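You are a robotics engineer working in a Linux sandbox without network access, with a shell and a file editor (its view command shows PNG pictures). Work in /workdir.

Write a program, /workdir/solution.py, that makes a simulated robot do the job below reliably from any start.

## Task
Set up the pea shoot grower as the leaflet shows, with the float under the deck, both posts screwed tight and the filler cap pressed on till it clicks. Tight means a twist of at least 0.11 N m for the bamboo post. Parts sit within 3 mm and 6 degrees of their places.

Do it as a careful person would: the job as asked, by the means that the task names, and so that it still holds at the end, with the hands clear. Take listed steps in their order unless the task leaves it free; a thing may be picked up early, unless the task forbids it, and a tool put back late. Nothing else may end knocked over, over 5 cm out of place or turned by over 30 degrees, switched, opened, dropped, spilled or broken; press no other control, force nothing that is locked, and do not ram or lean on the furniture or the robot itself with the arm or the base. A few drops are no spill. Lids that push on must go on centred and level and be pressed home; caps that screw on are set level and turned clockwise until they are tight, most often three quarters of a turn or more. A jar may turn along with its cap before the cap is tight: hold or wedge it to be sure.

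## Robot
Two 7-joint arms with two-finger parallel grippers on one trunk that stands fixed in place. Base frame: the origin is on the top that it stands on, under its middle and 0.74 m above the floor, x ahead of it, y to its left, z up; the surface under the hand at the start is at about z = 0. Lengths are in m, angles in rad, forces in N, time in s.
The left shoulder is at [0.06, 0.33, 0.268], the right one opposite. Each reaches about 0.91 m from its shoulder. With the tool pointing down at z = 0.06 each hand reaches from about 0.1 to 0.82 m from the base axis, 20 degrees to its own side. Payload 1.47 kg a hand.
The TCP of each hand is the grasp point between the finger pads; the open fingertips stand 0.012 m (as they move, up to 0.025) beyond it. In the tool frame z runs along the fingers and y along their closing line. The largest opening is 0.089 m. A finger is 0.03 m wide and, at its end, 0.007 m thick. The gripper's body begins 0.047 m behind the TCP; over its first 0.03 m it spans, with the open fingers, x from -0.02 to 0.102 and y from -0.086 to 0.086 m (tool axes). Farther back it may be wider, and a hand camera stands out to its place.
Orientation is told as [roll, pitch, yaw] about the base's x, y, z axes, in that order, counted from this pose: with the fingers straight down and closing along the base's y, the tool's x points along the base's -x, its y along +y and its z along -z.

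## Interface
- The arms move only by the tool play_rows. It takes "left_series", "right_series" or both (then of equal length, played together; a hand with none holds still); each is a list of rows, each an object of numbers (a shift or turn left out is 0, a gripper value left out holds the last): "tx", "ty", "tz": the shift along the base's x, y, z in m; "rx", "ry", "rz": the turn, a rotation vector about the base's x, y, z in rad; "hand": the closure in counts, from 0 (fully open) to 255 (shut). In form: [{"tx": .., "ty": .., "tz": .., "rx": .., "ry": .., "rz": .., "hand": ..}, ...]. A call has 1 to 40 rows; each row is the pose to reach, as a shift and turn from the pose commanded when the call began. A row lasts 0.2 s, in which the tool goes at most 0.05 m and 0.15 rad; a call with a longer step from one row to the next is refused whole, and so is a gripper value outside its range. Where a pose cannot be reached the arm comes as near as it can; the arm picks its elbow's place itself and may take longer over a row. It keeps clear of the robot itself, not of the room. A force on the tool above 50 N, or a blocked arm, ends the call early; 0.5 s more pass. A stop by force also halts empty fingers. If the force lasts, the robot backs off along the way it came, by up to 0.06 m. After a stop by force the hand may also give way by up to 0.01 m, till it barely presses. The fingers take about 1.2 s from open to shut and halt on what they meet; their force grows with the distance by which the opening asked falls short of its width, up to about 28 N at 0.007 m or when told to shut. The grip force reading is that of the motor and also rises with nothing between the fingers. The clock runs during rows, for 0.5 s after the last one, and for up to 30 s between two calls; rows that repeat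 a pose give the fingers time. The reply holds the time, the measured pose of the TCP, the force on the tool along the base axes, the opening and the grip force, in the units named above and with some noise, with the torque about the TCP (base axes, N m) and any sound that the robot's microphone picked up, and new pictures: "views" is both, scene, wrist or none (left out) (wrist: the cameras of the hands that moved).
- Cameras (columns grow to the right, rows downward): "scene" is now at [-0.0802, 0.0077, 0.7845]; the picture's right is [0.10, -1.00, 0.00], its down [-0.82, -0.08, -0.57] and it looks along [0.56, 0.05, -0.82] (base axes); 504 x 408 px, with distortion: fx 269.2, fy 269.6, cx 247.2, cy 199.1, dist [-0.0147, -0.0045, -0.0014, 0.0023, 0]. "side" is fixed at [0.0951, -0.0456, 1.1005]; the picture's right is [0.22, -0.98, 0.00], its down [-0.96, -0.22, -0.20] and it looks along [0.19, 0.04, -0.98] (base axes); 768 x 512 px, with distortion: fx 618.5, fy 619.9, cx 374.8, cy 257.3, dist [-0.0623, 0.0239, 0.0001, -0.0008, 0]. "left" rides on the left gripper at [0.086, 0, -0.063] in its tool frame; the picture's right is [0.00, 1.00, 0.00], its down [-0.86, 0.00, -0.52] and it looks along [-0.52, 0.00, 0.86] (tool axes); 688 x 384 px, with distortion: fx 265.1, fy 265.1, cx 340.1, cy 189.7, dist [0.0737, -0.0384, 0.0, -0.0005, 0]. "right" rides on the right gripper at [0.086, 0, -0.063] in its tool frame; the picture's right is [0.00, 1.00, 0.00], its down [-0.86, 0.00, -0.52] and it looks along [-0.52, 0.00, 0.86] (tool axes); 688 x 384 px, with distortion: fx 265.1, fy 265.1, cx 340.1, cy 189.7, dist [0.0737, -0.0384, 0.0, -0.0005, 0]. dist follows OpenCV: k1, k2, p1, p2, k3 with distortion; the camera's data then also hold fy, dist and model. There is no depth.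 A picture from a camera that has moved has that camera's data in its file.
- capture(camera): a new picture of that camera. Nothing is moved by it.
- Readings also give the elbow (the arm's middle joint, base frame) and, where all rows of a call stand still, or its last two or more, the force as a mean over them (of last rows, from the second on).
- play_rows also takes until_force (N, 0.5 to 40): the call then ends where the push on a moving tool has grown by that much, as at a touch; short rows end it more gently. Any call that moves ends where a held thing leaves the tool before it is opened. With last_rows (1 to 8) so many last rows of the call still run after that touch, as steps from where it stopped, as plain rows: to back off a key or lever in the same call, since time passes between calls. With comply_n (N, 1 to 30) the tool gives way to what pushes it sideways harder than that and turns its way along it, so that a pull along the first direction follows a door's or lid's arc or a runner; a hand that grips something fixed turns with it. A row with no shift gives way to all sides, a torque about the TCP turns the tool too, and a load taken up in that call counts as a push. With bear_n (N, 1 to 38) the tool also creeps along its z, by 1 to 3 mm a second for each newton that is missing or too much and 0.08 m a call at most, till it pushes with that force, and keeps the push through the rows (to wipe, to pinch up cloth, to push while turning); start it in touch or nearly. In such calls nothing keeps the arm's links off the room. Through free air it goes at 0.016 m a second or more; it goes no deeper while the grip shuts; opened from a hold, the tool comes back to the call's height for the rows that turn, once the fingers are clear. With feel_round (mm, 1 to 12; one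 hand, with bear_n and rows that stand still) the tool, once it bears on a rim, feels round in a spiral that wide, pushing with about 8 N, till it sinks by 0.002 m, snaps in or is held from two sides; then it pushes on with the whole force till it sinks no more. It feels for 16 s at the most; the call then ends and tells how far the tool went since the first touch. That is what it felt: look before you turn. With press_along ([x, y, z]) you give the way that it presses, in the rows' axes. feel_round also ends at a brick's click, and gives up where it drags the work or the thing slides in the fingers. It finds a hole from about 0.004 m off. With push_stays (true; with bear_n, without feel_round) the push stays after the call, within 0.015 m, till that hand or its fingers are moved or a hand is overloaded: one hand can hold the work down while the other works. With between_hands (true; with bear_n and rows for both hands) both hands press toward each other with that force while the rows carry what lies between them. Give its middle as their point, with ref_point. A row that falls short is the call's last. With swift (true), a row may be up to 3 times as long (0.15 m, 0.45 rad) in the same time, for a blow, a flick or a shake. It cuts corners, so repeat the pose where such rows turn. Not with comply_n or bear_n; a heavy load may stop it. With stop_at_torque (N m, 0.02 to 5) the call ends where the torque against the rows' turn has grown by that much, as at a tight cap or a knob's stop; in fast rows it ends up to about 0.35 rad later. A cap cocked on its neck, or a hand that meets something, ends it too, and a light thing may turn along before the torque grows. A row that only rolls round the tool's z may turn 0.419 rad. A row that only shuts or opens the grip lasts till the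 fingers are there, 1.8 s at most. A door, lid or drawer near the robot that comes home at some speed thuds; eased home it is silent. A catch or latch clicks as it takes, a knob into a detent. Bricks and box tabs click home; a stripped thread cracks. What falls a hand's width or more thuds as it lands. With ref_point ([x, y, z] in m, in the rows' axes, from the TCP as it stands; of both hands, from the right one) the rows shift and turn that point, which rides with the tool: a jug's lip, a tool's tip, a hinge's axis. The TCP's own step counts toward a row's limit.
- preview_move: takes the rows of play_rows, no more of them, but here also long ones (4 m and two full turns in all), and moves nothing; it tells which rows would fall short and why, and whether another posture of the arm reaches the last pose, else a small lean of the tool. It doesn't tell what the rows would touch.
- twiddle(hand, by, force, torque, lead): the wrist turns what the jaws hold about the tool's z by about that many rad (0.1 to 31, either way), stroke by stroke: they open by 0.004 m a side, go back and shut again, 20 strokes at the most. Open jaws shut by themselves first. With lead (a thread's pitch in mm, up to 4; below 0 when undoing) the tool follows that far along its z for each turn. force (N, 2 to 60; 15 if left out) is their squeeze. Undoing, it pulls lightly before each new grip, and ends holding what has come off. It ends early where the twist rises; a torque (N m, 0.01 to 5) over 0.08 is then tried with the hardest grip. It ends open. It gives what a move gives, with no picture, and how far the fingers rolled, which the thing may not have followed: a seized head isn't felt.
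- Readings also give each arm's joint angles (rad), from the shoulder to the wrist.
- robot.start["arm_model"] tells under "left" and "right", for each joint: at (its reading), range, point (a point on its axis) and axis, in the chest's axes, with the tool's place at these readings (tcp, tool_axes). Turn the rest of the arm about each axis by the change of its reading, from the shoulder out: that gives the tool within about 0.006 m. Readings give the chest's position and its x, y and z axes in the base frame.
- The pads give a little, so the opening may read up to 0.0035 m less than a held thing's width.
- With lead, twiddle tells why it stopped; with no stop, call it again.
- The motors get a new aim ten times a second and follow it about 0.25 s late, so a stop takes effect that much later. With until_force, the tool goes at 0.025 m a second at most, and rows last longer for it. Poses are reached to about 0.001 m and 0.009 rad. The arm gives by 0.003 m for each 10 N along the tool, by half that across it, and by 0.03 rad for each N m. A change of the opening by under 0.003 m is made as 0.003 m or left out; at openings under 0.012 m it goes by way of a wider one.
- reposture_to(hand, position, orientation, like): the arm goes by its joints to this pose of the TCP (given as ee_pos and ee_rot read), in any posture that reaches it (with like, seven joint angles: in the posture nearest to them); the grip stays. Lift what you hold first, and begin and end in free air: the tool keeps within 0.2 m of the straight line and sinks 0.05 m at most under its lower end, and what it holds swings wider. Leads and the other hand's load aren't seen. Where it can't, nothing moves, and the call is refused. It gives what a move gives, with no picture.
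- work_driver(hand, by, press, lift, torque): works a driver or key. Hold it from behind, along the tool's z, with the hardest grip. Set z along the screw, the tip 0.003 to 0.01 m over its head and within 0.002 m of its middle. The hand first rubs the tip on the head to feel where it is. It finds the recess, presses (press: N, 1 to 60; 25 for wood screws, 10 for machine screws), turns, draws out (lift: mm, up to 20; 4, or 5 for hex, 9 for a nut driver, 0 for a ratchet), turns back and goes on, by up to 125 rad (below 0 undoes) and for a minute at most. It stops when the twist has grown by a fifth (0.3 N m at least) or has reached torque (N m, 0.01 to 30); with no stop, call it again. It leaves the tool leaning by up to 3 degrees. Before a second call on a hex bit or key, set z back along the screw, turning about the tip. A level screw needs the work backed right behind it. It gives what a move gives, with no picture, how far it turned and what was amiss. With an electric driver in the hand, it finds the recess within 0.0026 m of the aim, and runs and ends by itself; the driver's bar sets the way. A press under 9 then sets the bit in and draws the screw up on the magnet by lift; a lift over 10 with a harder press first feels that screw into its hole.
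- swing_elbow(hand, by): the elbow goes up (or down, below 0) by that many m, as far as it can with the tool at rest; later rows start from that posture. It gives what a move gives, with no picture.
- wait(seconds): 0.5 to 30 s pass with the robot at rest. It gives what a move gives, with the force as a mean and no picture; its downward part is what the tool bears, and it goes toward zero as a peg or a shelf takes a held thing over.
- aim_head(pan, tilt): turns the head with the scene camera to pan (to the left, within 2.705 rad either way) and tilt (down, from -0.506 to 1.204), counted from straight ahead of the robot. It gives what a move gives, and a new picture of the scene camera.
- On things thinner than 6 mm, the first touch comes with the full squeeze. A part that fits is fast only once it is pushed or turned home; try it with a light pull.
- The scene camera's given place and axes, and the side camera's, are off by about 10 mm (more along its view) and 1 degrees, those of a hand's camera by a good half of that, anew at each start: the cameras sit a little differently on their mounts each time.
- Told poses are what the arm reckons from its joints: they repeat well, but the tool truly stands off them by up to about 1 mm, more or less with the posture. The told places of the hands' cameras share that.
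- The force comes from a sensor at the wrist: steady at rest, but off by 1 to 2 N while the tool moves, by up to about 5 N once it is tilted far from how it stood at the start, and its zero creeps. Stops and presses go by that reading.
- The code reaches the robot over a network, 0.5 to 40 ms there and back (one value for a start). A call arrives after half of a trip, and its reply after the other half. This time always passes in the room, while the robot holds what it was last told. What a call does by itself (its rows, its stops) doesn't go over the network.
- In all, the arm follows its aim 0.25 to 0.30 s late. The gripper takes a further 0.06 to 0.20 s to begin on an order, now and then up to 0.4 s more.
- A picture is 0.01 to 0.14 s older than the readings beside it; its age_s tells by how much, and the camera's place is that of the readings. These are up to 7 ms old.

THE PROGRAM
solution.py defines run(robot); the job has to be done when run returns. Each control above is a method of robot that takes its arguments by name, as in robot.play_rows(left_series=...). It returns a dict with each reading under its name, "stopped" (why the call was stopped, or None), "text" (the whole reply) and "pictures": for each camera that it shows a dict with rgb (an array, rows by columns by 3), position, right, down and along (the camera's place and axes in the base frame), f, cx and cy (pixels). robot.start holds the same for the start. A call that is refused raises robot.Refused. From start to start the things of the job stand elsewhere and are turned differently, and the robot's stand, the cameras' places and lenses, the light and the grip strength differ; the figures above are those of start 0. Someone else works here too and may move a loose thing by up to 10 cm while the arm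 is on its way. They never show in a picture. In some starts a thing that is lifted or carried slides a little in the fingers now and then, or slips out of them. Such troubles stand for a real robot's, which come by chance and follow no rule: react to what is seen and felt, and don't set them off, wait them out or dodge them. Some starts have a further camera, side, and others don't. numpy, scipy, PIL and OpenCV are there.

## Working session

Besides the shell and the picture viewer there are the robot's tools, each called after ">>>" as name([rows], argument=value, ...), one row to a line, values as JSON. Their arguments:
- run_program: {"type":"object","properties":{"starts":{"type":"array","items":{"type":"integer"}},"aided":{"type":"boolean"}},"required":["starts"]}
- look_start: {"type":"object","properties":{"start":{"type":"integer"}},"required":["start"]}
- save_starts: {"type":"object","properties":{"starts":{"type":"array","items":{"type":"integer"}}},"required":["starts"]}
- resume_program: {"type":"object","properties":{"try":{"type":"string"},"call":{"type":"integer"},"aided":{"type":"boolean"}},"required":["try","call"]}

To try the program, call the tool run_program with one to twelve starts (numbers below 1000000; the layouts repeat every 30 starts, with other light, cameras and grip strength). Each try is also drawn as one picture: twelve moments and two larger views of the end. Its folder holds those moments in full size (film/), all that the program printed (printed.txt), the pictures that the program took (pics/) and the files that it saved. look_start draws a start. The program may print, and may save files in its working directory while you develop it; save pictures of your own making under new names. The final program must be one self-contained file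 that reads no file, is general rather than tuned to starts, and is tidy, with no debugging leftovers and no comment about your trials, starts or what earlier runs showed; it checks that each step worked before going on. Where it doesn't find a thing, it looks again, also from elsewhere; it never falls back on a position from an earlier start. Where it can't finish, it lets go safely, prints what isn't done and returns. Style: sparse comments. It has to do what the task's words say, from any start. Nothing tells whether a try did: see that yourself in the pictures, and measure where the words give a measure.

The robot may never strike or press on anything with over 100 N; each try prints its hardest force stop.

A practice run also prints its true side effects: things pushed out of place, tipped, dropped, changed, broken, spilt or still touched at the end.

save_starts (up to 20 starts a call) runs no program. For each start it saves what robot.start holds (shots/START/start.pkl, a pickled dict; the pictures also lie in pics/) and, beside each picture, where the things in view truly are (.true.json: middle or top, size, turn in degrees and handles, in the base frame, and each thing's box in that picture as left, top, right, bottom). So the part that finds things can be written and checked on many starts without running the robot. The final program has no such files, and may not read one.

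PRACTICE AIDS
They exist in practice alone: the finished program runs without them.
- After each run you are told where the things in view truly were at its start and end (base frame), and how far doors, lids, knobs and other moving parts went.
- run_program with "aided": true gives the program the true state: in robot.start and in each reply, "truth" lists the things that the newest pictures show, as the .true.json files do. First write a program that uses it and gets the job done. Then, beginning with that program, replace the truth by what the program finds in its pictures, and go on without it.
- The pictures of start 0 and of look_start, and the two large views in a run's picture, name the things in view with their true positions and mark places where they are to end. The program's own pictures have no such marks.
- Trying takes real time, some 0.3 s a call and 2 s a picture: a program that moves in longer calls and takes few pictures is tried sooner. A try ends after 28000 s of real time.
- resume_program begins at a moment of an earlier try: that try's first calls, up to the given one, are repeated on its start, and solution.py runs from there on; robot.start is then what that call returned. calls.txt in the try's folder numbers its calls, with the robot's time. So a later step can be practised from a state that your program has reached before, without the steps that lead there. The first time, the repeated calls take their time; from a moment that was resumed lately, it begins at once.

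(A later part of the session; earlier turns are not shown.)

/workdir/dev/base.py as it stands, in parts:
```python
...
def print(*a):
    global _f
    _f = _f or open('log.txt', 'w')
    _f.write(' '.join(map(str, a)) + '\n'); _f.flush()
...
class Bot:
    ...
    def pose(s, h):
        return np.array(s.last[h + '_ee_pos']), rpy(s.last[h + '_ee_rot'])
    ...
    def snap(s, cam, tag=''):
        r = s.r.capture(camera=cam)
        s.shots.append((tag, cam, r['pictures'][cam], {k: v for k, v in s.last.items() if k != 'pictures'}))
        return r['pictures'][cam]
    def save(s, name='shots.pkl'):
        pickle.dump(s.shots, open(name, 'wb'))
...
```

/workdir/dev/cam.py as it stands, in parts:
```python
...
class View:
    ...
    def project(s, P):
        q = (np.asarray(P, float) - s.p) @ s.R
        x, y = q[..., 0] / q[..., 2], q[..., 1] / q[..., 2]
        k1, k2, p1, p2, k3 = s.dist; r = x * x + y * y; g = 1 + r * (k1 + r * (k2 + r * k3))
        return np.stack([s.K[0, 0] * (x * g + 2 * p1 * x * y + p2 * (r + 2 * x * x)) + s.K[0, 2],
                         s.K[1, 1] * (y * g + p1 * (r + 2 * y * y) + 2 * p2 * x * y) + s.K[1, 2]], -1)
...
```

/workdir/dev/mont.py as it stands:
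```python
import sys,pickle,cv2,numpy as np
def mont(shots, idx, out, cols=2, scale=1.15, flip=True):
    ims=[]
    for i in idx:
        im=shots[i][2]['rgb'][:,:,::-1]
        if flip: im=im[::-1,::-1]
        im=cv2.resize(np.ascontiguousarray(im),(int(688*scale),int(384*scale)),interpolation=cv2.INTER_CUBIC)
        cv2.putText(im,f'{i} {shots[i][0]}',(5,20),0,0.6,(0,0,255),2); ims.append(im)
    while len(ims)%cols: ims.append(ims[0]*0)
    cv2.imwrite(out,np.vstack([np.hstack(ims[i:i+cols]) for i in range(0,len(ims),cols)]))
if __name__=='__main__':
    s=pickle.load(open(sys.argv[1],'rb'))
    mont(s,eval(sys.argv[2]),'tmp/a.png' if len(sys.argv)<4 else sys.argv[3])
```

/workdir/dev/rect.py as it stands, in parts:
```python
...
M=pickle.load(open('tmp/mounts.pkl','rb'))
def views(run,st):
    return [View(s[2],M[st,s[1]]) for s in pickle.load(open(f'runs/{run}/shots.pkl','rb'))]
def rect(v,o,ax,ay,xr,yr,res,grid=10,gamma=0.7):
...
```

View /workdir/tmp/a.png

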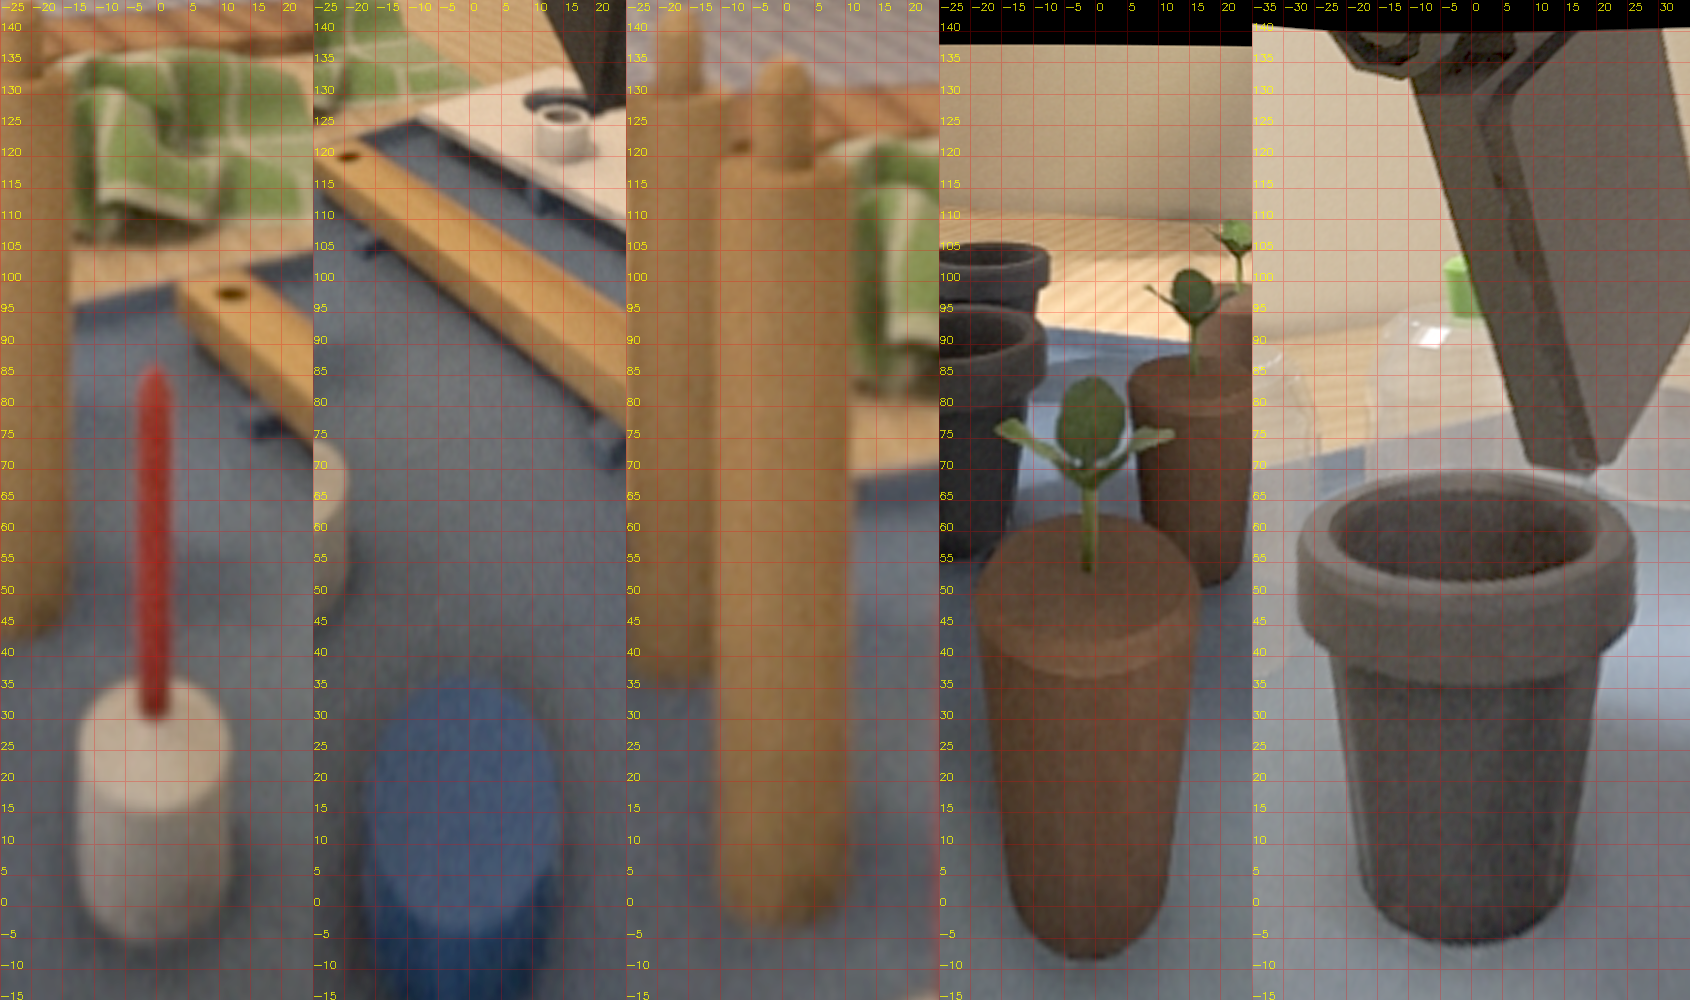

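View /workdir/tmp/b.png

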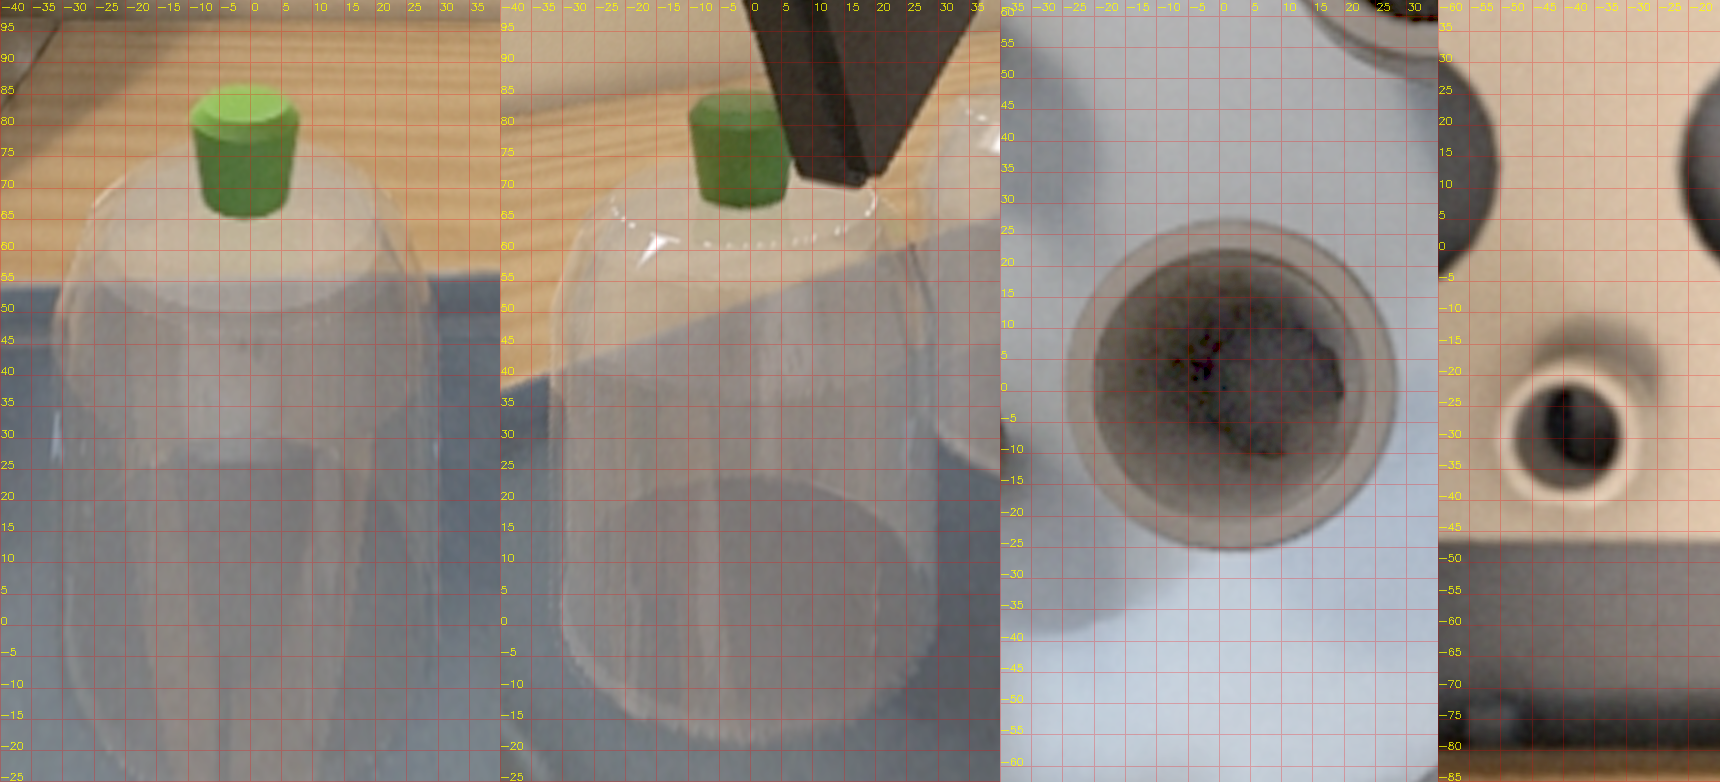

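```bash
cd /workdir; python3 dev/mont.py runs/006_start24/shots.pkl "[0,1,19,20,16,18]" tmp/a.png; cat > dev/col.py <<'EOF'
import sys; sys.path.insert(0,'dev')
from cam import *; from truth import *
# colours at the middle of things in the start pictures (side camera and hands)
out={}
for s in range(30):
    st=pickle.load(open(f'shots/{s}/start.pkl','rb'))
    for cam in('left','right','side'):
        im=st['pictures'][cam]['rgb'].astype(float)
        L=np.log(cv2.GaussianBlur(im,(0,0),1.0)+4)
        rg=L[...,0]-L[...,1]; gb=L[...,1]-L[...,2]
        wood=(rg>0.1)&(rg<0.5)&(gb>0.25)&(gb<0.8)&(L[...,1]>4)
        tray=(rg<-0.03)&(gb<0.0)&(L[...,1]>3.5)
        green=(rg<-0.05)&(gb>0.05)&(gb<0.35)&(L[...,1]>3.5)
        f=lambda m:np.round([np.median(rg[m]),np.median(gb[m]),np.median(L[...,1][m])],2) if m.sum()>300 else [np.nan]*3
        out.setdefault(cam,[]).append(np.r_[f(wood),f(tray),f(green)])
np.set_printoptions(linewidth=200,suppress=True,precision=2)
for c,v in out.items():
    v=np.array(v); print(c,'\n',np.nanpercentile(v,[0,10,50,90,100],axis=0))
EOF
python3 dev/col.py
```

```text
left 
 [[ 0.21  0.31  4.71 -0.19 -0.25  4.23 -0.32  0.08  4.15]
 [ 0.23  0.33  4.79 -0.16 -0.23  4.29 -0.27  0.12  4.42]
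 [ 0.26  0.37  4.99 -0.1  -0.15  4.56 -0.21  0.14  4.66]
 [ 0.29  0.4   5.09 -0.06 -0.11  4.75 -0.15  0.19  4.78]
 [ 0.3   0.43  5.19 -0.05 -0.06  4.96 -0.1   0.21  4.94]]
right 
 [[ 0.16  0.27  4.69 -0.22 -0.25  4.39 -0.25  0.07  4.17]
 [ 0.19  0.29  4.73 -0.2  -0.23  4.46 -0.23  0.08  4.43]
 [ 0.24  0.35  4.83 -0.12 -0.18  4.63 -0.19  0.11  4.66]
 [ 0.28  0.39  4.97 -0.07 -0.12  4.82 -0.15  0.15  4.83]
 [ 0.3   0.41  5.09 -0.06 -0.09  4.98 -0.12  0.23  5.12]]
side 
 [[ 0.19  0.28  4.5  -0.21 -0.26  4.12 -0.27  0.07  4.29]
 [ 0.2   0.29  4.6  -0.16 -0.22  4.23 -0.23  0.09  4.37]
 [ 0.23  0.32  4.77 -0.11 -0.18  4.4  -0.18  0.12  4.5 ]
 [ 0.27  0.35  4.91 -0.07 -0.1   4.55 -0.13  0.18  4.68]
 [ 0.3   0.39  4.98 -0.04 -0.09  4.73 -0.09  0.2   4.79]]
```

View /workdir/tmp/a.png

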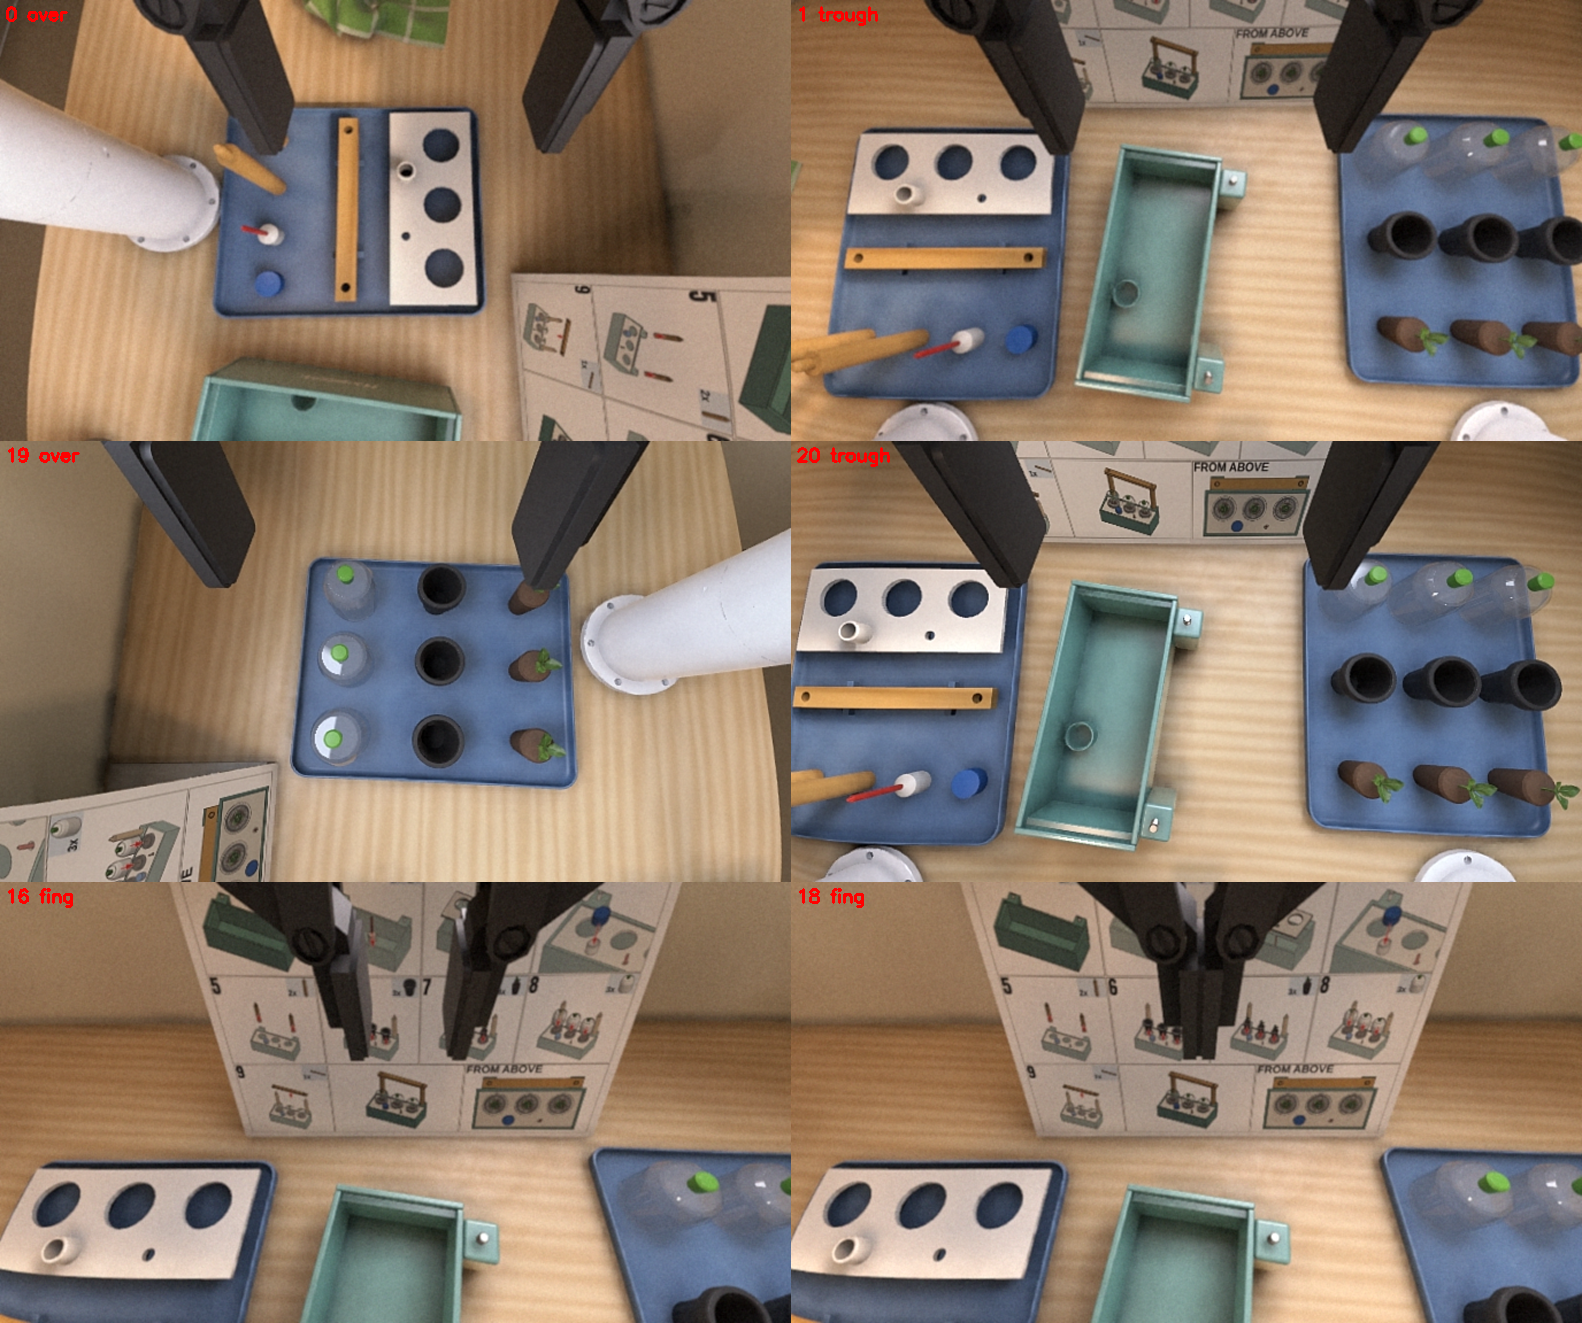

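```bash
cd /workdir; cat > dev/fing.py <<'EOF'
import sys; sys.path.insert(0,'dev')
from rect import *
from scipy.ndimage import map_coordinates
CAM=np.array([0.086,0,-0.063])
s30=0.517; 
rows=[]
for st in (0,7,24):
    shots=pickle.load(open(f'runs/006_start{st}/shots.pkl','rb'))
    for h in('left','right'):
        ims=[]
        for s in [s for s in shots if s[1]==h and s[0] in('rep','fing')][2:]:
            v=View(s[2],M[st,h]); w=s[3][h+'_width']
            R=Rot.from_euler('xyz',s[3][h+'_ee_rot']).as_matrix()@np.diag([-1,1,-1.]); p=np.array(s[3][h+'_ee_pos'])
            if st==0 and h=='left': print('cam in tool',np.round((v.p0-p)@R,4),np.round(R.T@v.R0,4).tolist())
            ims.append(rect(v,p+R@[0.015,0,0],R[:,1],-R[:,2],(-70,70),(-35,40),0.25,grid=5,gamma=0.5))
        if st==0 and h=='right': cv2.imwrite('tmp/a.png',np.vstack([np.hstack(ims[:3]),np.hstack(ims[3:])]))
EOF
python3 dev/fing.py
```

```text
cam in tool [ 0.085   0.0007 -0.063 ] [[0.0004, -0.8562, -0.5166], [1.0, 0.0005, -0.0002], [0.0004, -0.5166, 0.8562]]
cam in tool [ 0.085   0.0008 -0.063 ] [[0.0004, -0.8562, -0.5166], [1.0, 0.0011, -0.0009], [0.0014, -0.5166, 0.8562]]
cam in tool [ 0.0852  0.0008 -0.0629] [[0.0004, -0.8553, -0.5182], [1.0, 0.001, -0.001], [0.0014, -0.5182, 0.8553]]
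cam in tool [ 0.0852  0.0008 -0.063 ] [[0.0003, -0.8553, -0.5182], [1.0, 0.0009, -0.0009], [0.0013, -0.5182, 0.8553]]
cam in tool [ 0.0853  0.0008 -0.0629] [[0.0003, -0.8553, -0.5182], [1.0, 0.0009, -0.0009], [0.0013, -0.5182, 0.8553]]
cam in tool [ 0.0853  0.0008 -0.063 ] [[0.0004, -0.8553, -0.5182], [1.0, 0.0009, -0.0008], [0.0012, -0.5182, 0.8553]]
```

View /workdir/tmp/a.png

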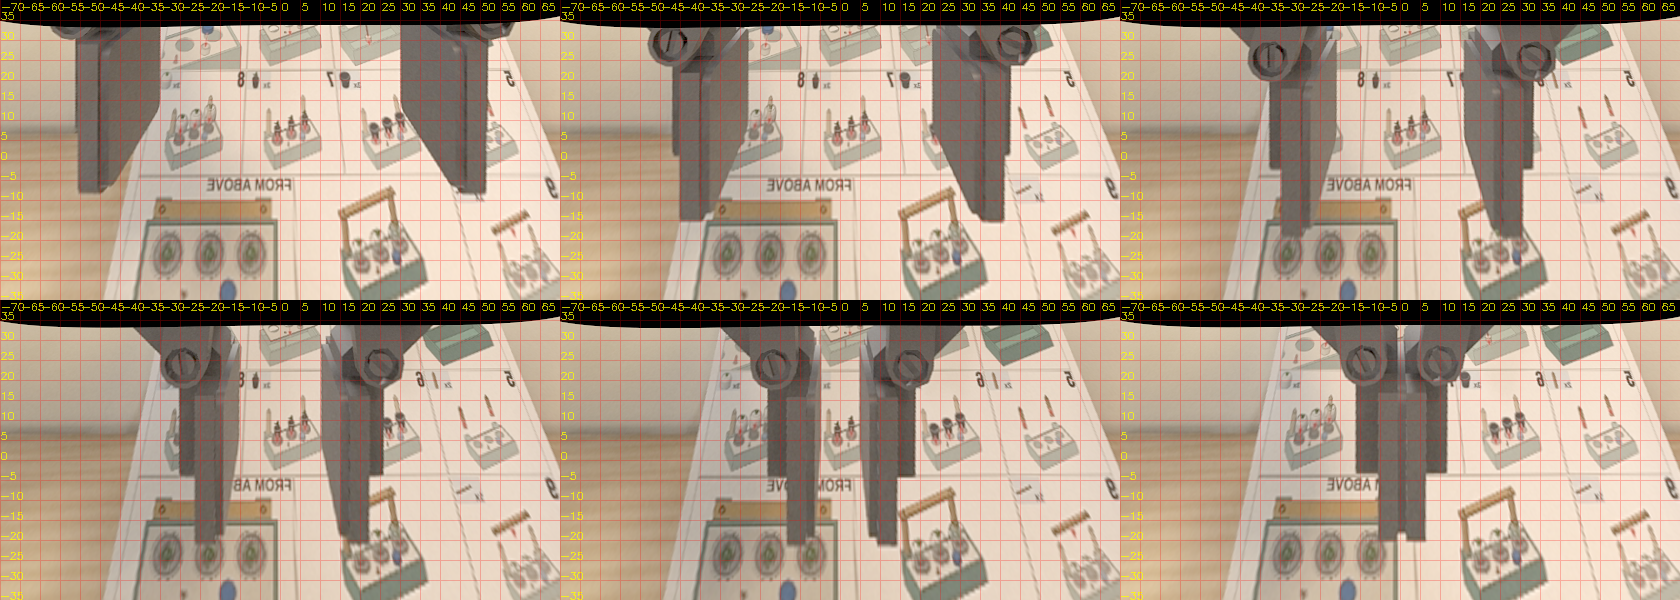

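```bash
cd /workdir; python3 -c "
import sys; sys.path.insert(0,'dev')
from rect import *
np.set_printoptions(linewidth=200,suppress=True,precision=2)
for st in (0,7,24):
    shots=pickle.load(open(f'runs/006_start{st}/shots.pkl','rb'))
    for h in('left','right'):
        o=[]
        for s in [s for s in shots if s[1]==h][:12]:
            v=View(s[2])
            R=Rot.from_euler('xyz',s[3][h+'_ee_rot']).as_matrix()@np.diag([-1,1,-1.]); p=np.array(s[3][h+'_ee_pos'])
            N=np.array([[0,-0.8557,-0.5175],[1,0,0],[0,-0.5175,0.8557]])
            o.append(np.r_[(v.p0-p)@R*1000-[86,0,-63],1000*Rot.from_matrix(R.T@v.R0@N.T).as_rotvec(), (v.p0-p)@v.R0@N.T*1000-[86,0,-63]])
        o=np.array(o); print(st,h,o.mean(0),o.std(0))
        if st==24: print(o[:,:6].T)
"
```

```text
0 left [-0.64  0.11  0.3   0.72  0.8   0.06 -0.59  0.05  0.37] [0.32 0.92 0.35 0.79 0.84 0.59 0.33 0.87 0.37]
0 right [-0.04  0.47 -0.25  0.04 -0.14 -0.31 -0.04  0.5  -0.27] [0.65 0.37 0.34 0.92 0.86 0.69 0.65 0.38 0.34]
7 left [ 0.13  0.55 -0.01  0.73  0.48 -0.84  0.16  0.58  0.03] [0.66 0.41 0.19 0.79 1.06 0.64 0.61 0.37 0.14]
7 right [ 0.48  0.19 -0.31 -0.4  -0.16 -0.82  0.47  0.29 -0.33] [0.24 0.4  0.13 0.88 1.13 0.71 0.27 0.36 0.15]
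24 left [ 0.71  0.43 -0.06  0.56 -0.1  -2.02  0.7   0.57 -0.07] [0.69 0.53 0.41 0.95 0.7  0.41 0.69 0.51 0.42]
[[ 0.08  1.06  1.15  1.22  1.3   1.04  0.22 -0.3  -0.73  0.63  1.3   1.5 ]
 [ 1.06 -0.32 -0.13 -0.29  0.36  0.75  1.23  0.79  0.28  1.12 -0.01  0.28]
 [ 0.34  0.67 -0.07  0.34 -0.2   0.42 -0.6  -0.56 -0.58 -0.44 -0.    0.  ]
 [ 1.9   0.12 -1.27  0.83 -0.49  0.81 -0.35  2.19  1.31  0.8   0.19  0.63]
 [ 1.17 -0.71  0.74  0.04 -1.19 -0.95 -0.12 -0.63  0.23 -0.6   0.68  0.19]
 [-1.65 -2.74 -1.26 -1.93 -1.93 -2.31 -1.98 -2.68 -1.78 -2.05 -2.24 -1.69]]
24 right [ 0.66 -0.08 -0.55  0.01  0.43 -1.8   0.69  0.07 -0.51] [0.3  0.54 0.22 0.84 0.8  0.58 0.27 0.53 0.19]
[[ 0.65  1.09  0.93  0.6   0.74  0.88  0.48  0.38  0.07  0.29  0.73  1.1 ]
 [-0.78  0.25  0.66  0.64 -0.21 -0.3  -0.56 -0.41 -0.79 -0.45  0.34  0.66]
 [-0.46 -0.22 -0.64 -0.62 -0.37 -0.49 -0.74 -0.78 -0.99 -0.67 -0.33 -0.3 ]
 [ 0.62  1.02 -0.31  0.36 -0.6  -0.4  -1.6   1.02  0.96 -1.27  0.03  0.33]
 [ 0.7  -0.36 -0.22  0.28 -0.6   0.36  1.37  1.04  0.42  2.32  0.23 -0.36]
 [-2.51 -2.03 -1.64 -1.34 -2.59 -1.22 -2.2  -0.5  -1.71 -1.87 -2.4  -1.53]]
```

```bash
cd /workdir; cat > dev/fing2.py <<'EOF'
import sys; sys.path.insert(0,'dev')
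from rect import *
from scipy.ndimage import map_coordinates as mc
CAM=np.array([0.086,0,-0.063]); N=np.array([[0,-0.8557,-0.5175],[1,0,0],[0,-0.5175,0.8557]])
np.set_printoptions(linewidth=200,suppress=True,precision=2)
def edge(v,P,s):
    g=v.rgb.astype(float).mean(2); uv=v.project(P); I=mc(g,[uv[...,1],uv[...,0]],order=1).mean(0)
    d=np.gradient(cv2.GaussianBlur(I[None],(0,0),4)[0]); return s[np.argmax(d)]
for st in (0,7,24):
    shots=pickle.load(open(f'runs/006_start{st}/shots.pkl','rb'))
    for h in('left','right'):
        o=[]
        for s in [s for s in shots if s[1]==h and s[0] in('rep','fing')][2:]:
            v=View(s[2],M[st,h]); w=s[3][h+'_width']*1000
            R=v.R0@N.T; p=v.p0-R@CAM
            T=lambda x,y,z:p+np.stack(np.broadcast_arrays(x,y,z),-1)@R.T/1000
            t=np.arange(3,10,0.05); tip0=np.interp(w,[0,14,30,47,68,89],[21,22,21.5,20,16,9])
            zz=np.arange(tip0-10,tip0-2)[:,None]
            a=edge(v,T(15,w/2+t[None],zz),t); b=edge(v,T(15,-w/2-t[None],zz),t)
            t2=np.arange(-4,4,0.05)+tip0; yy=np.arange(3,5,0.5)[:,None]
            c=edge(v,T(15,w/2+yy,t2[None]),t2); d=edge(v,T(15,-w/2-yy,t2[None]),t2)
            o.append([(a-b)/2,(a+b)/2,(c+d)/2])
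        print(st,h,*np.array(o).T)
EOF
python3 dev/fing2.py
```

```text
0 left [0.22 0.22 0.2  0.07 0.15 0.17] [7.12 7.02 7.1  6.97 6.85 5.92] [10.97 17.9  21.78 23.44 23.77 23.6 ]
0 right [ 0.15  0.07 -0.77  0.1   0.05  0.07] [7.15 7.02 8.07 6.95 6.9  6.02] [ 9.67 16.7  20.73 22.04 22.4  21.65]
7 left [0.32 0.32 0.27 0.3  0.3  0.27] [7.42 7.27 7.37 7.15 7.   6.07] [11.03 17.25 21.33 22.9  23.47 22.87]
7 right [0.17 0.12 0.1  0.05 0.05 0.05] [7.27 7.17 7.3  7.1  6.95 6.05] [10.11 16.92 20.98 22.7  23.02 22.05]
24 left [0.05 0.12 0.05 0.   0.1  0.1 ] [7.2  7.22 7.25 7.05 6.9  6.05] [10.52 17.46 21.73 23.19 23.42 22.7 ]
24 right [0.05 0.02 0.02 0.07 0.07 0.07] [7.35 7.32 7.32 7.07 7.02 6.12] [10.82 17.71 21.78 23.42 23.7  23.57]
```

```bash
cd /workdir; cat > dev/kin.py <<'EOF'
import numpy as np, pickle
from scipy.spatial.transform import Rotation as Rot
from scipy.optimize import least_squares
st=pickle.load(open('/workdir/shots/0/start.pkl','rb'))
DOWN=np.diag([-1.,1,-1])
def fk(h,q,pts=False):
    m=st['arm_model'][h]; R=np.eye(3); t=np.zeros(3); P=[]
    for i in range(7):
        a=np.array(m['axis'][i]); a/=np.linalg.norm(a); p=np.array(m['point'][i])
        P.append(R@p+t+[0,0,0.268])
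        Ri=Rot.from_rotvec(a*(q[i]-m['at'][i])).as_matrix()
        t=t+R@(p-Ri@p); R=R@Ri
    out=(R@np.array(m['tcp'])+t+[0,0,0.268], R@np.array(m['tool_axes']).T)
    return out+(np.array(P),) if pts else out
def down(yaw,pitch=0): return Rot.from_euler('yz',[pitch,yaw]).as_matrix()@DOWN
def ik(h,p,R,q0,fix=None):
    lo,hi=np.array(st['arm_model'][h]['range']).T
    def f(q):
        a,B=fk(h,q); r=np.r_[a-p,0.2*Rot.from_matrix(B@R.T).as_rotvec()]
        return np.r_[r,(q[2]-fix)] if fix is not None else r
    r=least_squares(f,np.clip(q0,lo+.03,hi-.03),bounds=(lo+0.02,hi-0.02)); return r.x,np.linalg.norm(r.fun)
if __name__=='__main__':
    np.set_printoptions(precision=2,suppress=True,linewidth=200)
    for rad,z,lean in((0.135,0.117,0),(0.135,0.2,0),(0.135,0.28,0),(0.16,0.117,0),(0.19,0.117,0),(0.135,0.065,0),(0.135,0.065,0.2),(0.135,0.065,0.35),(0.135,0.2,0.35),(0.17,0.03,0),(0.17,0.03,0.25)):
        print(rad,z,lean)
        for j3 in (0,-0.4,-0.8,-1.2,-1.6):
            q,e=ik('left',np.array([0.06+rad,0.33,z]),down(np.pi,-lean),np.array([-j3*0.6,-1.2,j3,2.9,j3*0.6,1.5,0]),j3)
            if e<1e-3: print('   ',q,fk('left',q,True)[2][3],fk('left',q,True)[2][4])
EOF
python3 dev/kin.py
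```

```text
0.135 0.117 0
0.135 0.2 0
    [-0.   -1.42 -0.    2.98  0.    1.59 -0.  ] [-0.22  0.33  0.36] [0.12 0.33 0.45]
    [ 0.65 -1.55 -0.4   2.95 -0.41  1.73  0.57] [-0.16  0.52  0.32] [0.13 0.37 0.45]
0.135 0.28 0
    [-0.   -1.3   0.    2.71  0.    1.72 -0.  ] [-0.21  0.33  0.4 ] [0.12 0.33 0.53]
    [ 1.17 -1.56 -0.4   2.66 -0.44  2.    0.97] [-0.03  0.61  0.32] [0.15 0.39 0.53]
0.16 0.117 0
    [ 0.68 -1.56 -0.8   3.12 -0.8   1.58  0.66] [-0.14  0.54  0.31] [0.16 0.38 0.36]
0.19 0.117 0
    [ 0.   -1.02  0.    3.11  0.    1.05 -0.  ] [-0.16  0.33  0.47] [0.17 0.33 0.36]
    [ 0.31 -1.07 -0.4   3.09 -0.39  1.11  0.29] [-0.16  0.42  0.45] [0.18 0.35 0.36]
    [ 0.69 -1.28 -0.8   3.05 -0.78  1.35  0.62] [-0.13  0.53  0.39] [0.19 0.37 0.36]
0.135 0.065 0
0.135 0.065 0.2
    [ 0.83 -1.52 -1.2   3.1  -1.06  1.67  0.8 ] [-0.1   0.58  0.3 ] [0.19 0.38 0.32]
0.135 0.065 0.35
    [ 0.   -0.64  0.    3.08  0.    1.05 -0.  ] [-0.07  0.33  0.53] [0.21 0.33 0.32]
    [ 0.31 -0.67 -0.4   3.07 -0.27  1.08  0.2 ] [-0.07  0.39  0.53] [0.21 0.35 0.32]
    [ 0.62 -0.8  -0.8   3.05 -0.55  1.18  0.43] [-0.07  0.47  0.5 ] [0.21 0.36 0.32]
    [ 0.95 -1.2  -1.2   3.   -0.9   1.51  0.76] [-0.06  0.57  0.39] [0.23 0.38 0.32]
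0.135 0.2 0.35
    [-0.   -0.92 -0.    2.8   0.    1.62 -0.  ] [-0.14  0.33  0.49] [0.21 0.33 0.46]
    [ 0.49 -1.   -0.4   2.79 -0.22  1.66  0.35] [-0.12  0.45  0.47] [0.21 0.36 0.46]
    [ 1.14 -1.42 -0.8   2.74 -0.52  1.93  0.92] [-0.02  0.6   0.35] [0.24 0.39 0.45]
0.17 0.03 0
0.17 0.03 0.25
    [ 0.   -0.4  -0.    3.08  0.    0.72 -0.  ] [-0.01  0.33  0.56] [0.22 0.33 0.29]
    [ 0.31 -0.43 -0.4   3.07 -0.26  0.74  0.17] [-0.01  0.37  0.55] [0.22 0.34 0.29]
    [ 0.61 -0.51 -0.8   3.05 -0.54  0.8   0.36] [-0.01  0.42  0.54] [0.22 0.36 0.29]
    [ 0.91 -0.76 -1.2   3.01 -0.88  1.01  0.62] [-0.02  0.51  0.49] [0.23 0.37 0.28]
```

```bash
cd /workdir; cat dev/base.py > solution.py; cat >> solution.py <<'EOF'
def go(b, h, pos, R, hand=None):
    rows = b.rows(h, pos, R, hand=hand)
    b.last = b.r.play_rows(**{h + '_series': rows + rows[-1:] * 2})
def err(b, h, pos, R):
    p, Q = b.pose(h); return np.round(np.r_[p - pos, Rot.from_matrix(Q @ R.T).as_rotvec()] * 1000, 1)
def look(b, h, tgt, yaw, tilt, dist, tag):
    d = np.array([np.cos(yaw) * np.sin(tilt), np.sin(yaw) * np.sin(tilt), -np.cos(tilt)])
    R = down(yaw, -(tilt - np.arcsin(0.517))); p = np.array(tgt) - d * dist - R @ CAM
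    go(b, h, p, R); b.snap(h, tag)
def run(robot):
    b = Bot(robot)
    go(b, 'right', [0.38, -0.22, 0.3], down(0.4, 0))
    go(b, 'left', [0.36, 0.12, 0.25], down(1.57), hand=170)
    go(b, 'right', [0.38, -0.12, 0.33], down(1.0, -0.6)); b.snap('right', 'grip')
    go(b, 'left', [0.36, 0.12, 0.25], down(0.0)); b.snap('right', 'grip')
    go(b, 'left', [0.36, 0.12, 0.25], down(2.6), hand=0); b.snap('right', 'grip')
    go(b, 'right', [0.36, -0.4, 0.33], down(-0.6))
    for pos, R in (([0.33, 0.02, 0.2], down(1.5)), ([0.33, 0.02, 0.15], down(1.5)), ([0.332, 0.021, 0.15], down(1.51)), ([0.4, 0.1, 0.2], down(0.3))):
        for i in range(4):
            go(b, 'left', pos, R); print(err(b, 'left', np.array(pos), R), b.last['left_contact_force'], b.last['left_torque'])
    T = [0.315, 0.019, 0.07]
    for yaw in (0.087, 1.66, 3.23):
        look(b, 'left', T, yaw, 0.0, 0.17, 'trough')
        look(b, 'left', T, yaw, 0.54, 0.18, 'trough')
    go(b, 'left', [0.4, 0.3, 0.25], down(3.14))
    for yaw in (3.24, 1.67):
        look(b, 'left', [0.446, 0.377, 0.024], yaw, 0.0, 0.17, 'deck')
        look(b, 'left', [0.446, 0.377, 0.024], yaw, 0.54, 0.2, 'deck')
    go(b, 'left', [0.36, 0.3, 0.27], down(3.14))
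    look(b, 'left', [0.3, 0.35, 0.024], 3.14, 0.54, 0.25, 'row')
    look(b, 'left', [0.342, 0.366, 0.024], 3.14, 0.1, 0.25, 'row')
    go(b, 'left', [0.36, 0.4, 0.33], down(1.6))
    go(b, 'right', [0.35, -0.28, 0.25], down(-1.57))
    for yaw in (-1.57, -3.14):
        look(b, 'right', [0.35, -0.28, 0.05], yaw, 0.1, 0.22, 'tray')
        look(b, 'right', [0.33, -0.28, 0.05], yaw, 0.54, 0.2, 'tray')
    b.save()
EOF
```

```text
(no output)
```

>>> run_program(starts=[0])

```text
start 0: the program ran to its end; ended at 86 s after 61 calls; force stops 0; side effects: none; picture: runs/007_start0/film.png
truly, at the start (base frame, m): grower trough middle [0.33, 0.02, 0.043], turned -85.0 degrees; water float middle [0.251, 0.321, 0.045], turned -84.0 degrees; pot deck middle [0.446, 0.377, 0.031], turned -84.0 degrees; plant pot middle [0.351, -0.2, 0.032], turned -87.0 degrees; seedling middle [0.246, -0.206, 0.041], turned -87.0 degrees; seedling dome middle [0.456, -0.195, 0.043], turned -87.0 degrees; plant pot middle [0.318, -0.279, 0.032], turned -31.0 degrees; seedling middle [0.251, -0.29, 0.041], turned -87.0 degrees; seedling dome middle [0.46, -0.28, 0.043], turned -87.0 degrees; plant pot middle [0.36, -0.37, 0.032], turned -87.0 degrees; seedling middle [0.255, -0.375, 0.041], turned -87.0 degrees; seedling dome middle [0.465, -0.365, 0.043], turned -87.0 degrees; bamboo rail middle [0.342, 0.366, 0.018], turned -84.0 degrees; filler cap middle [0.258, 0.262, 0.012], turned -84.0 degrees; bamboo post middle [0.238, 0.451, 0.07], turned -84.0 degrees; bamboo post middle [0.244, 0.386, 0.07], turned -84.0 degrees
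truly, at the end (base frame, m): grower trough middle [0.33, 0.02, 0.043], turned -85.0 degrees; water float middle [0.251, 0.321, 0.045], turned -84.0 degrees; pot deck middle [0.446, 0.377, 0.031], turned -84.0 degrees; plant pot middle [0.351, -0.2, 0.032], turned -87.0 degrees; seedling middle [0.246, -0.206, 0.041], turned -87.0 degrees; seedling dome middle [0.456, -0.195, 0.043], turned -87.0 degrees; plant pot middle [0.318, -0.279, 0.032], turned -31.0 degrees; seedling middle [0.251, -0.29, 0.041], turned -87.0 degrees; seedling dome middle [0.46, -0.28, 0.043], turned -87.0 degrees; plant pot middle [0.36, -0.37, 0.032], turned -87.0 degrees; seedling middle [0.255, -0.375, 0.041], turned -87.0 degrees; seedling dome middle [0.465, -0.365, 0.043], turned -87.0 degrees; bamboo rail middle [0.342, 0.366, 0.018], turned -84.0 degrees; filler cap middle [0.258, 0.262, 0.012], turned -84.0 degrees; bamboo post middle [0.238, 0.451, 0.07], turned -84.0 degrees; bamboo post middle [0.244, 0.386, 0.07], turned -84.0 degrees
```

```bash
cd /workdir; cat runs/007_start0/log.txt; python3 -c "
import sys; sys.path.insert(0,'dev')
from rect import *
S=pickle.load(open('runs/007_start0/shots.pkl','rb')); V=views('007_start0',0); A=[]
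for i,ax in ((0,0),(1,0),(2,1)):
    s=S[i][3]; R=Rot.from_euler('xyz',s['left_ee_rot']).as_matrix()@np.diag([-1,1,-1.]); p=np.array(s['left_ee_pos'])
    A.append(rect(V[i],p,R[:,1] if i==0 else R[:,0] if i==1 else R[:,0],-R[:,2],(-120,120),(-40,200),0.42,gamma=0.6))
cv2.imwrite('tmp/a.png',np.hstack(A))
"; python3 dev/mont.py runs/007_start0/shots.pkl "[0,1]" tmp/b.png
```

```text
[ 0.  -0.8 -0.4  2.  -0.1 -3. ] [0.7, 0.5, -0.3] [-0.08, 0.1, -0.01]
[-0.2  0.3  0.6  2.1  0.9 -1. ] [0.6, 0.2, -0.2] [-0.03, 0.08, 0.0]
[-0.3 -0.1  0.1 -3.   0.2  3. ] [0.4, -0.1, -0.2] [0.02, 0.06, -0.01]
[-0.3 -0.1  0.1 -3.   0.2  3. ] [0.4, 0.1, -0.2] [-0.02, 0.06, -0.01]
[ 0.2  0.4 -0.1 -3.   0.2  3. ] [0.4, 0.2, -0.3] [-0.02, 0.04, -0.01]
[ 0.2  0.3 -0.1  5.1  1.6 -6. ] [0.6, 0.0, -0.4] [0.0, 0.09, -0.01]
[ 0.3 -0.6 -0.3 -4.   0.3  4. ] [0.9, -0.1, -0.4] [0.0, 0.12, -0.01]
[ 0.3  0.2  0.   5.1  1.6 -6. ] [0.7, 0.0, 0.0] [-0.01, 0.11, 0.0]
[-0.3  0.3 -0.1 -1.5 -8.9  3. ] [0.7, -0.1, -0.5] [0.01, 0.11, -0.01]
[-0.2  0.3  1.  -4.   0.2  3. ] [0.7, 0.3, -0.1] [-0.03, 0.1, -0.01]
[ 0.2 -0.2 -0.7  5.1  1.7  3. ] [0.5, 0.3, -0.3] [-0.05, 0.06, -0.01]
[-0.1  0.2  0.3 -4.   0.3 -8. ] [0.7, 0.3, -0.2] [-0.05, 0.1, -0.02]
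[ 0.2 -0.5 -0.5  2.3  2.8  6. ] [0.5, 0.0, -0.1] [0.0, 0.06, -0.01]
[ 0.1 -0.4 -0.5  4.  -6.1 -3. ] [0.4, 0.0, -0.4] [0.01, 0.05, 0.0]
[-0.2  0.3  0.6 -6.   2.4 -3. ] [1.0, -0.1, -0.2] [0.02, 0.16, 0.0]
[-0.1  0.2  0.6  2.9  0.9  5. ] [0.6, 0.3, -0.4] [-0.04, 0.1, -0.01]
```

View /workdir/tmp/a.png

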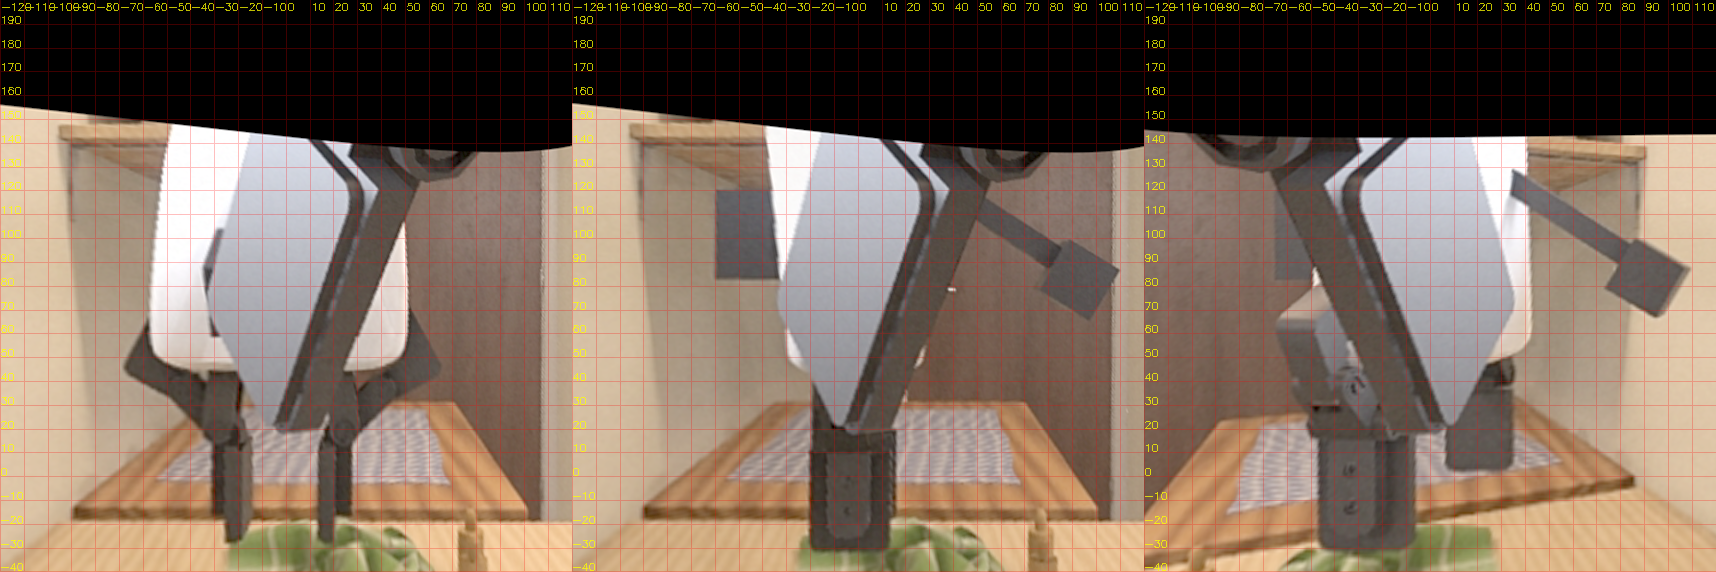

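```bash
cd /workdir; python3 - <<'EOF'
t=open('solution.py').read()
t=t[:t.index('def run(')]+'''def run(robot):
    b = Bot(robot)
    go(b, 'right', [0.38, -0.3, 0.3], down(0.4, 0))
    go(b, 'left', [0.36, 0.08, 0.2], down(1.57), hand=120)
    go(b, 'right', [0.37, -0.2, 0.38], down(1.3, -0.55)); b.snap('right', 'grip')
    go(b, 'left', [0.36, 0.08, 0.2], down(0.0)); b.snap('right', 'grip')
    go(b, 'left', [0.36, 0.08, 0.2], down(2.4)); 
    go(b, 'left', [0.36, 0.08, 0.2], down(4.712)); b.snap('right', 'grip')
    go(b, 'right', [0.36, -0.4, 0.33], down(-0.6))
    go(b, 'left', [0.36, 0.08, 0.2], down(2.4)); 
    go(b, 'left', [0.33, 0.02, 0.2], down(1.5))
    pos, R = b.pose('left')
    for key, d in (('tx', 0.0002), ('ty', -0.0002), ('rz', 0.002), ('rx', 0.002)):
        for i in range(9):
            b.last = robot.play_rows(left_series=[{key: d}, {key: d}])
            print(key, err(b, 'left', pos, R), b.last['left_joint angles'])
    b.save()
'''
open('solution.py','w').write(t)
EOF
```

```text
(no output)
```

>>> run_program(starts=[0])

```text
start 0: the program ran to its end; ended at 64 s after 48 calls; force stops 0; side effects: none; picture: runs/008_start0/film.png
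truly, at the start (base frame, m): grower trough middle [0.33, 0.02, 0.043], turned -85.0 degrees; water float middle [0.251, 0.321, 0.045], turned -84.0 degrees; pot deck middle [0.446, 0.377, 0.031], turned -84.0 degrees; plant pot middle [0.351, -0.2, 0.032], turned -87.0 degrees; seedling middle [0.246, -0.206, 0.041], turned -87.0 degrees; seedling dome middle [0.456, -0.195, 0.043], turned -87.0 degrees; plant pot middle [0.318, -0.279, 0.032], turned -31.0 degrees; seedling middle [0.251, -0.29, 0.041], turned -87.0 degrees; seedling dome middle [0.46, -0.28, 0.043], turned -87.0 degrees; plant pot middle [0.36, -0.37, 0.032], turned -87.0 degrees; seedling middle [0.255, -0.375, 0.041], turned -87.0 degrees; seedling dome middle [0.465, -0.365, 0.043], turned -87.0 degrees; bamboo rail middle [0.342, 0.366, 0.018], turned -84.0 degrees; filler cap middle [0.258, 0.262, 0.012], turned -84.0 degrees; bamboo post middle [0.238, 0.451, 0.07], turned -84.0 degrees; bamboo post middle [0.244, 0.386, 0.07], turned -84.0 degrees
truly, at the end (base frame, m): grower trough middle [0.33, 0.02, 0.043], turned -85.0 degrees; water float middle [0.251, 0.321, 0.045], turned -84.0 degrees; pot deck middle [0.446, 0.377, 0.031], turned -84.0 degrees; plant pot middle [0.351, -0.2, 0.032], turned -87.0 degrees; seedling middle [0.246, -0.206, 0.041], turned -87.0 degrees; seedling dome middle [0.456, -0.195, 0.043], turned -87.0 degrees; plant pot middle [0.318, -0.279, 0.032], turned -31.0 degrees; seedling middle [0.251, -0.29, 0.041], turned -87.0 degrees; seedling dome middle [0.46, -0.28, 0.043], turned -87.0 degrees; plant pot middle [0.36, -0.37, 0.032], turned -87.0 degrees; seedling middle [0.255, -0.375, 0.041], turned -87.0 degrees; seedling dome middle [0.465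, -0.365, 0.043], turned -87.0 degrees; bamboo rail middle [0.342, 0.366, 0.018], turned -84.0 degrees; filler cap middle [0.258, 0.262, 0.012], turned -84.0 degrees; bamboo post middle [0.238, 0.451, 0.07], turned -84.0 degrees; bamboo post middle [0.244, 0.386, 0.07], turned -84.0 degrees
```

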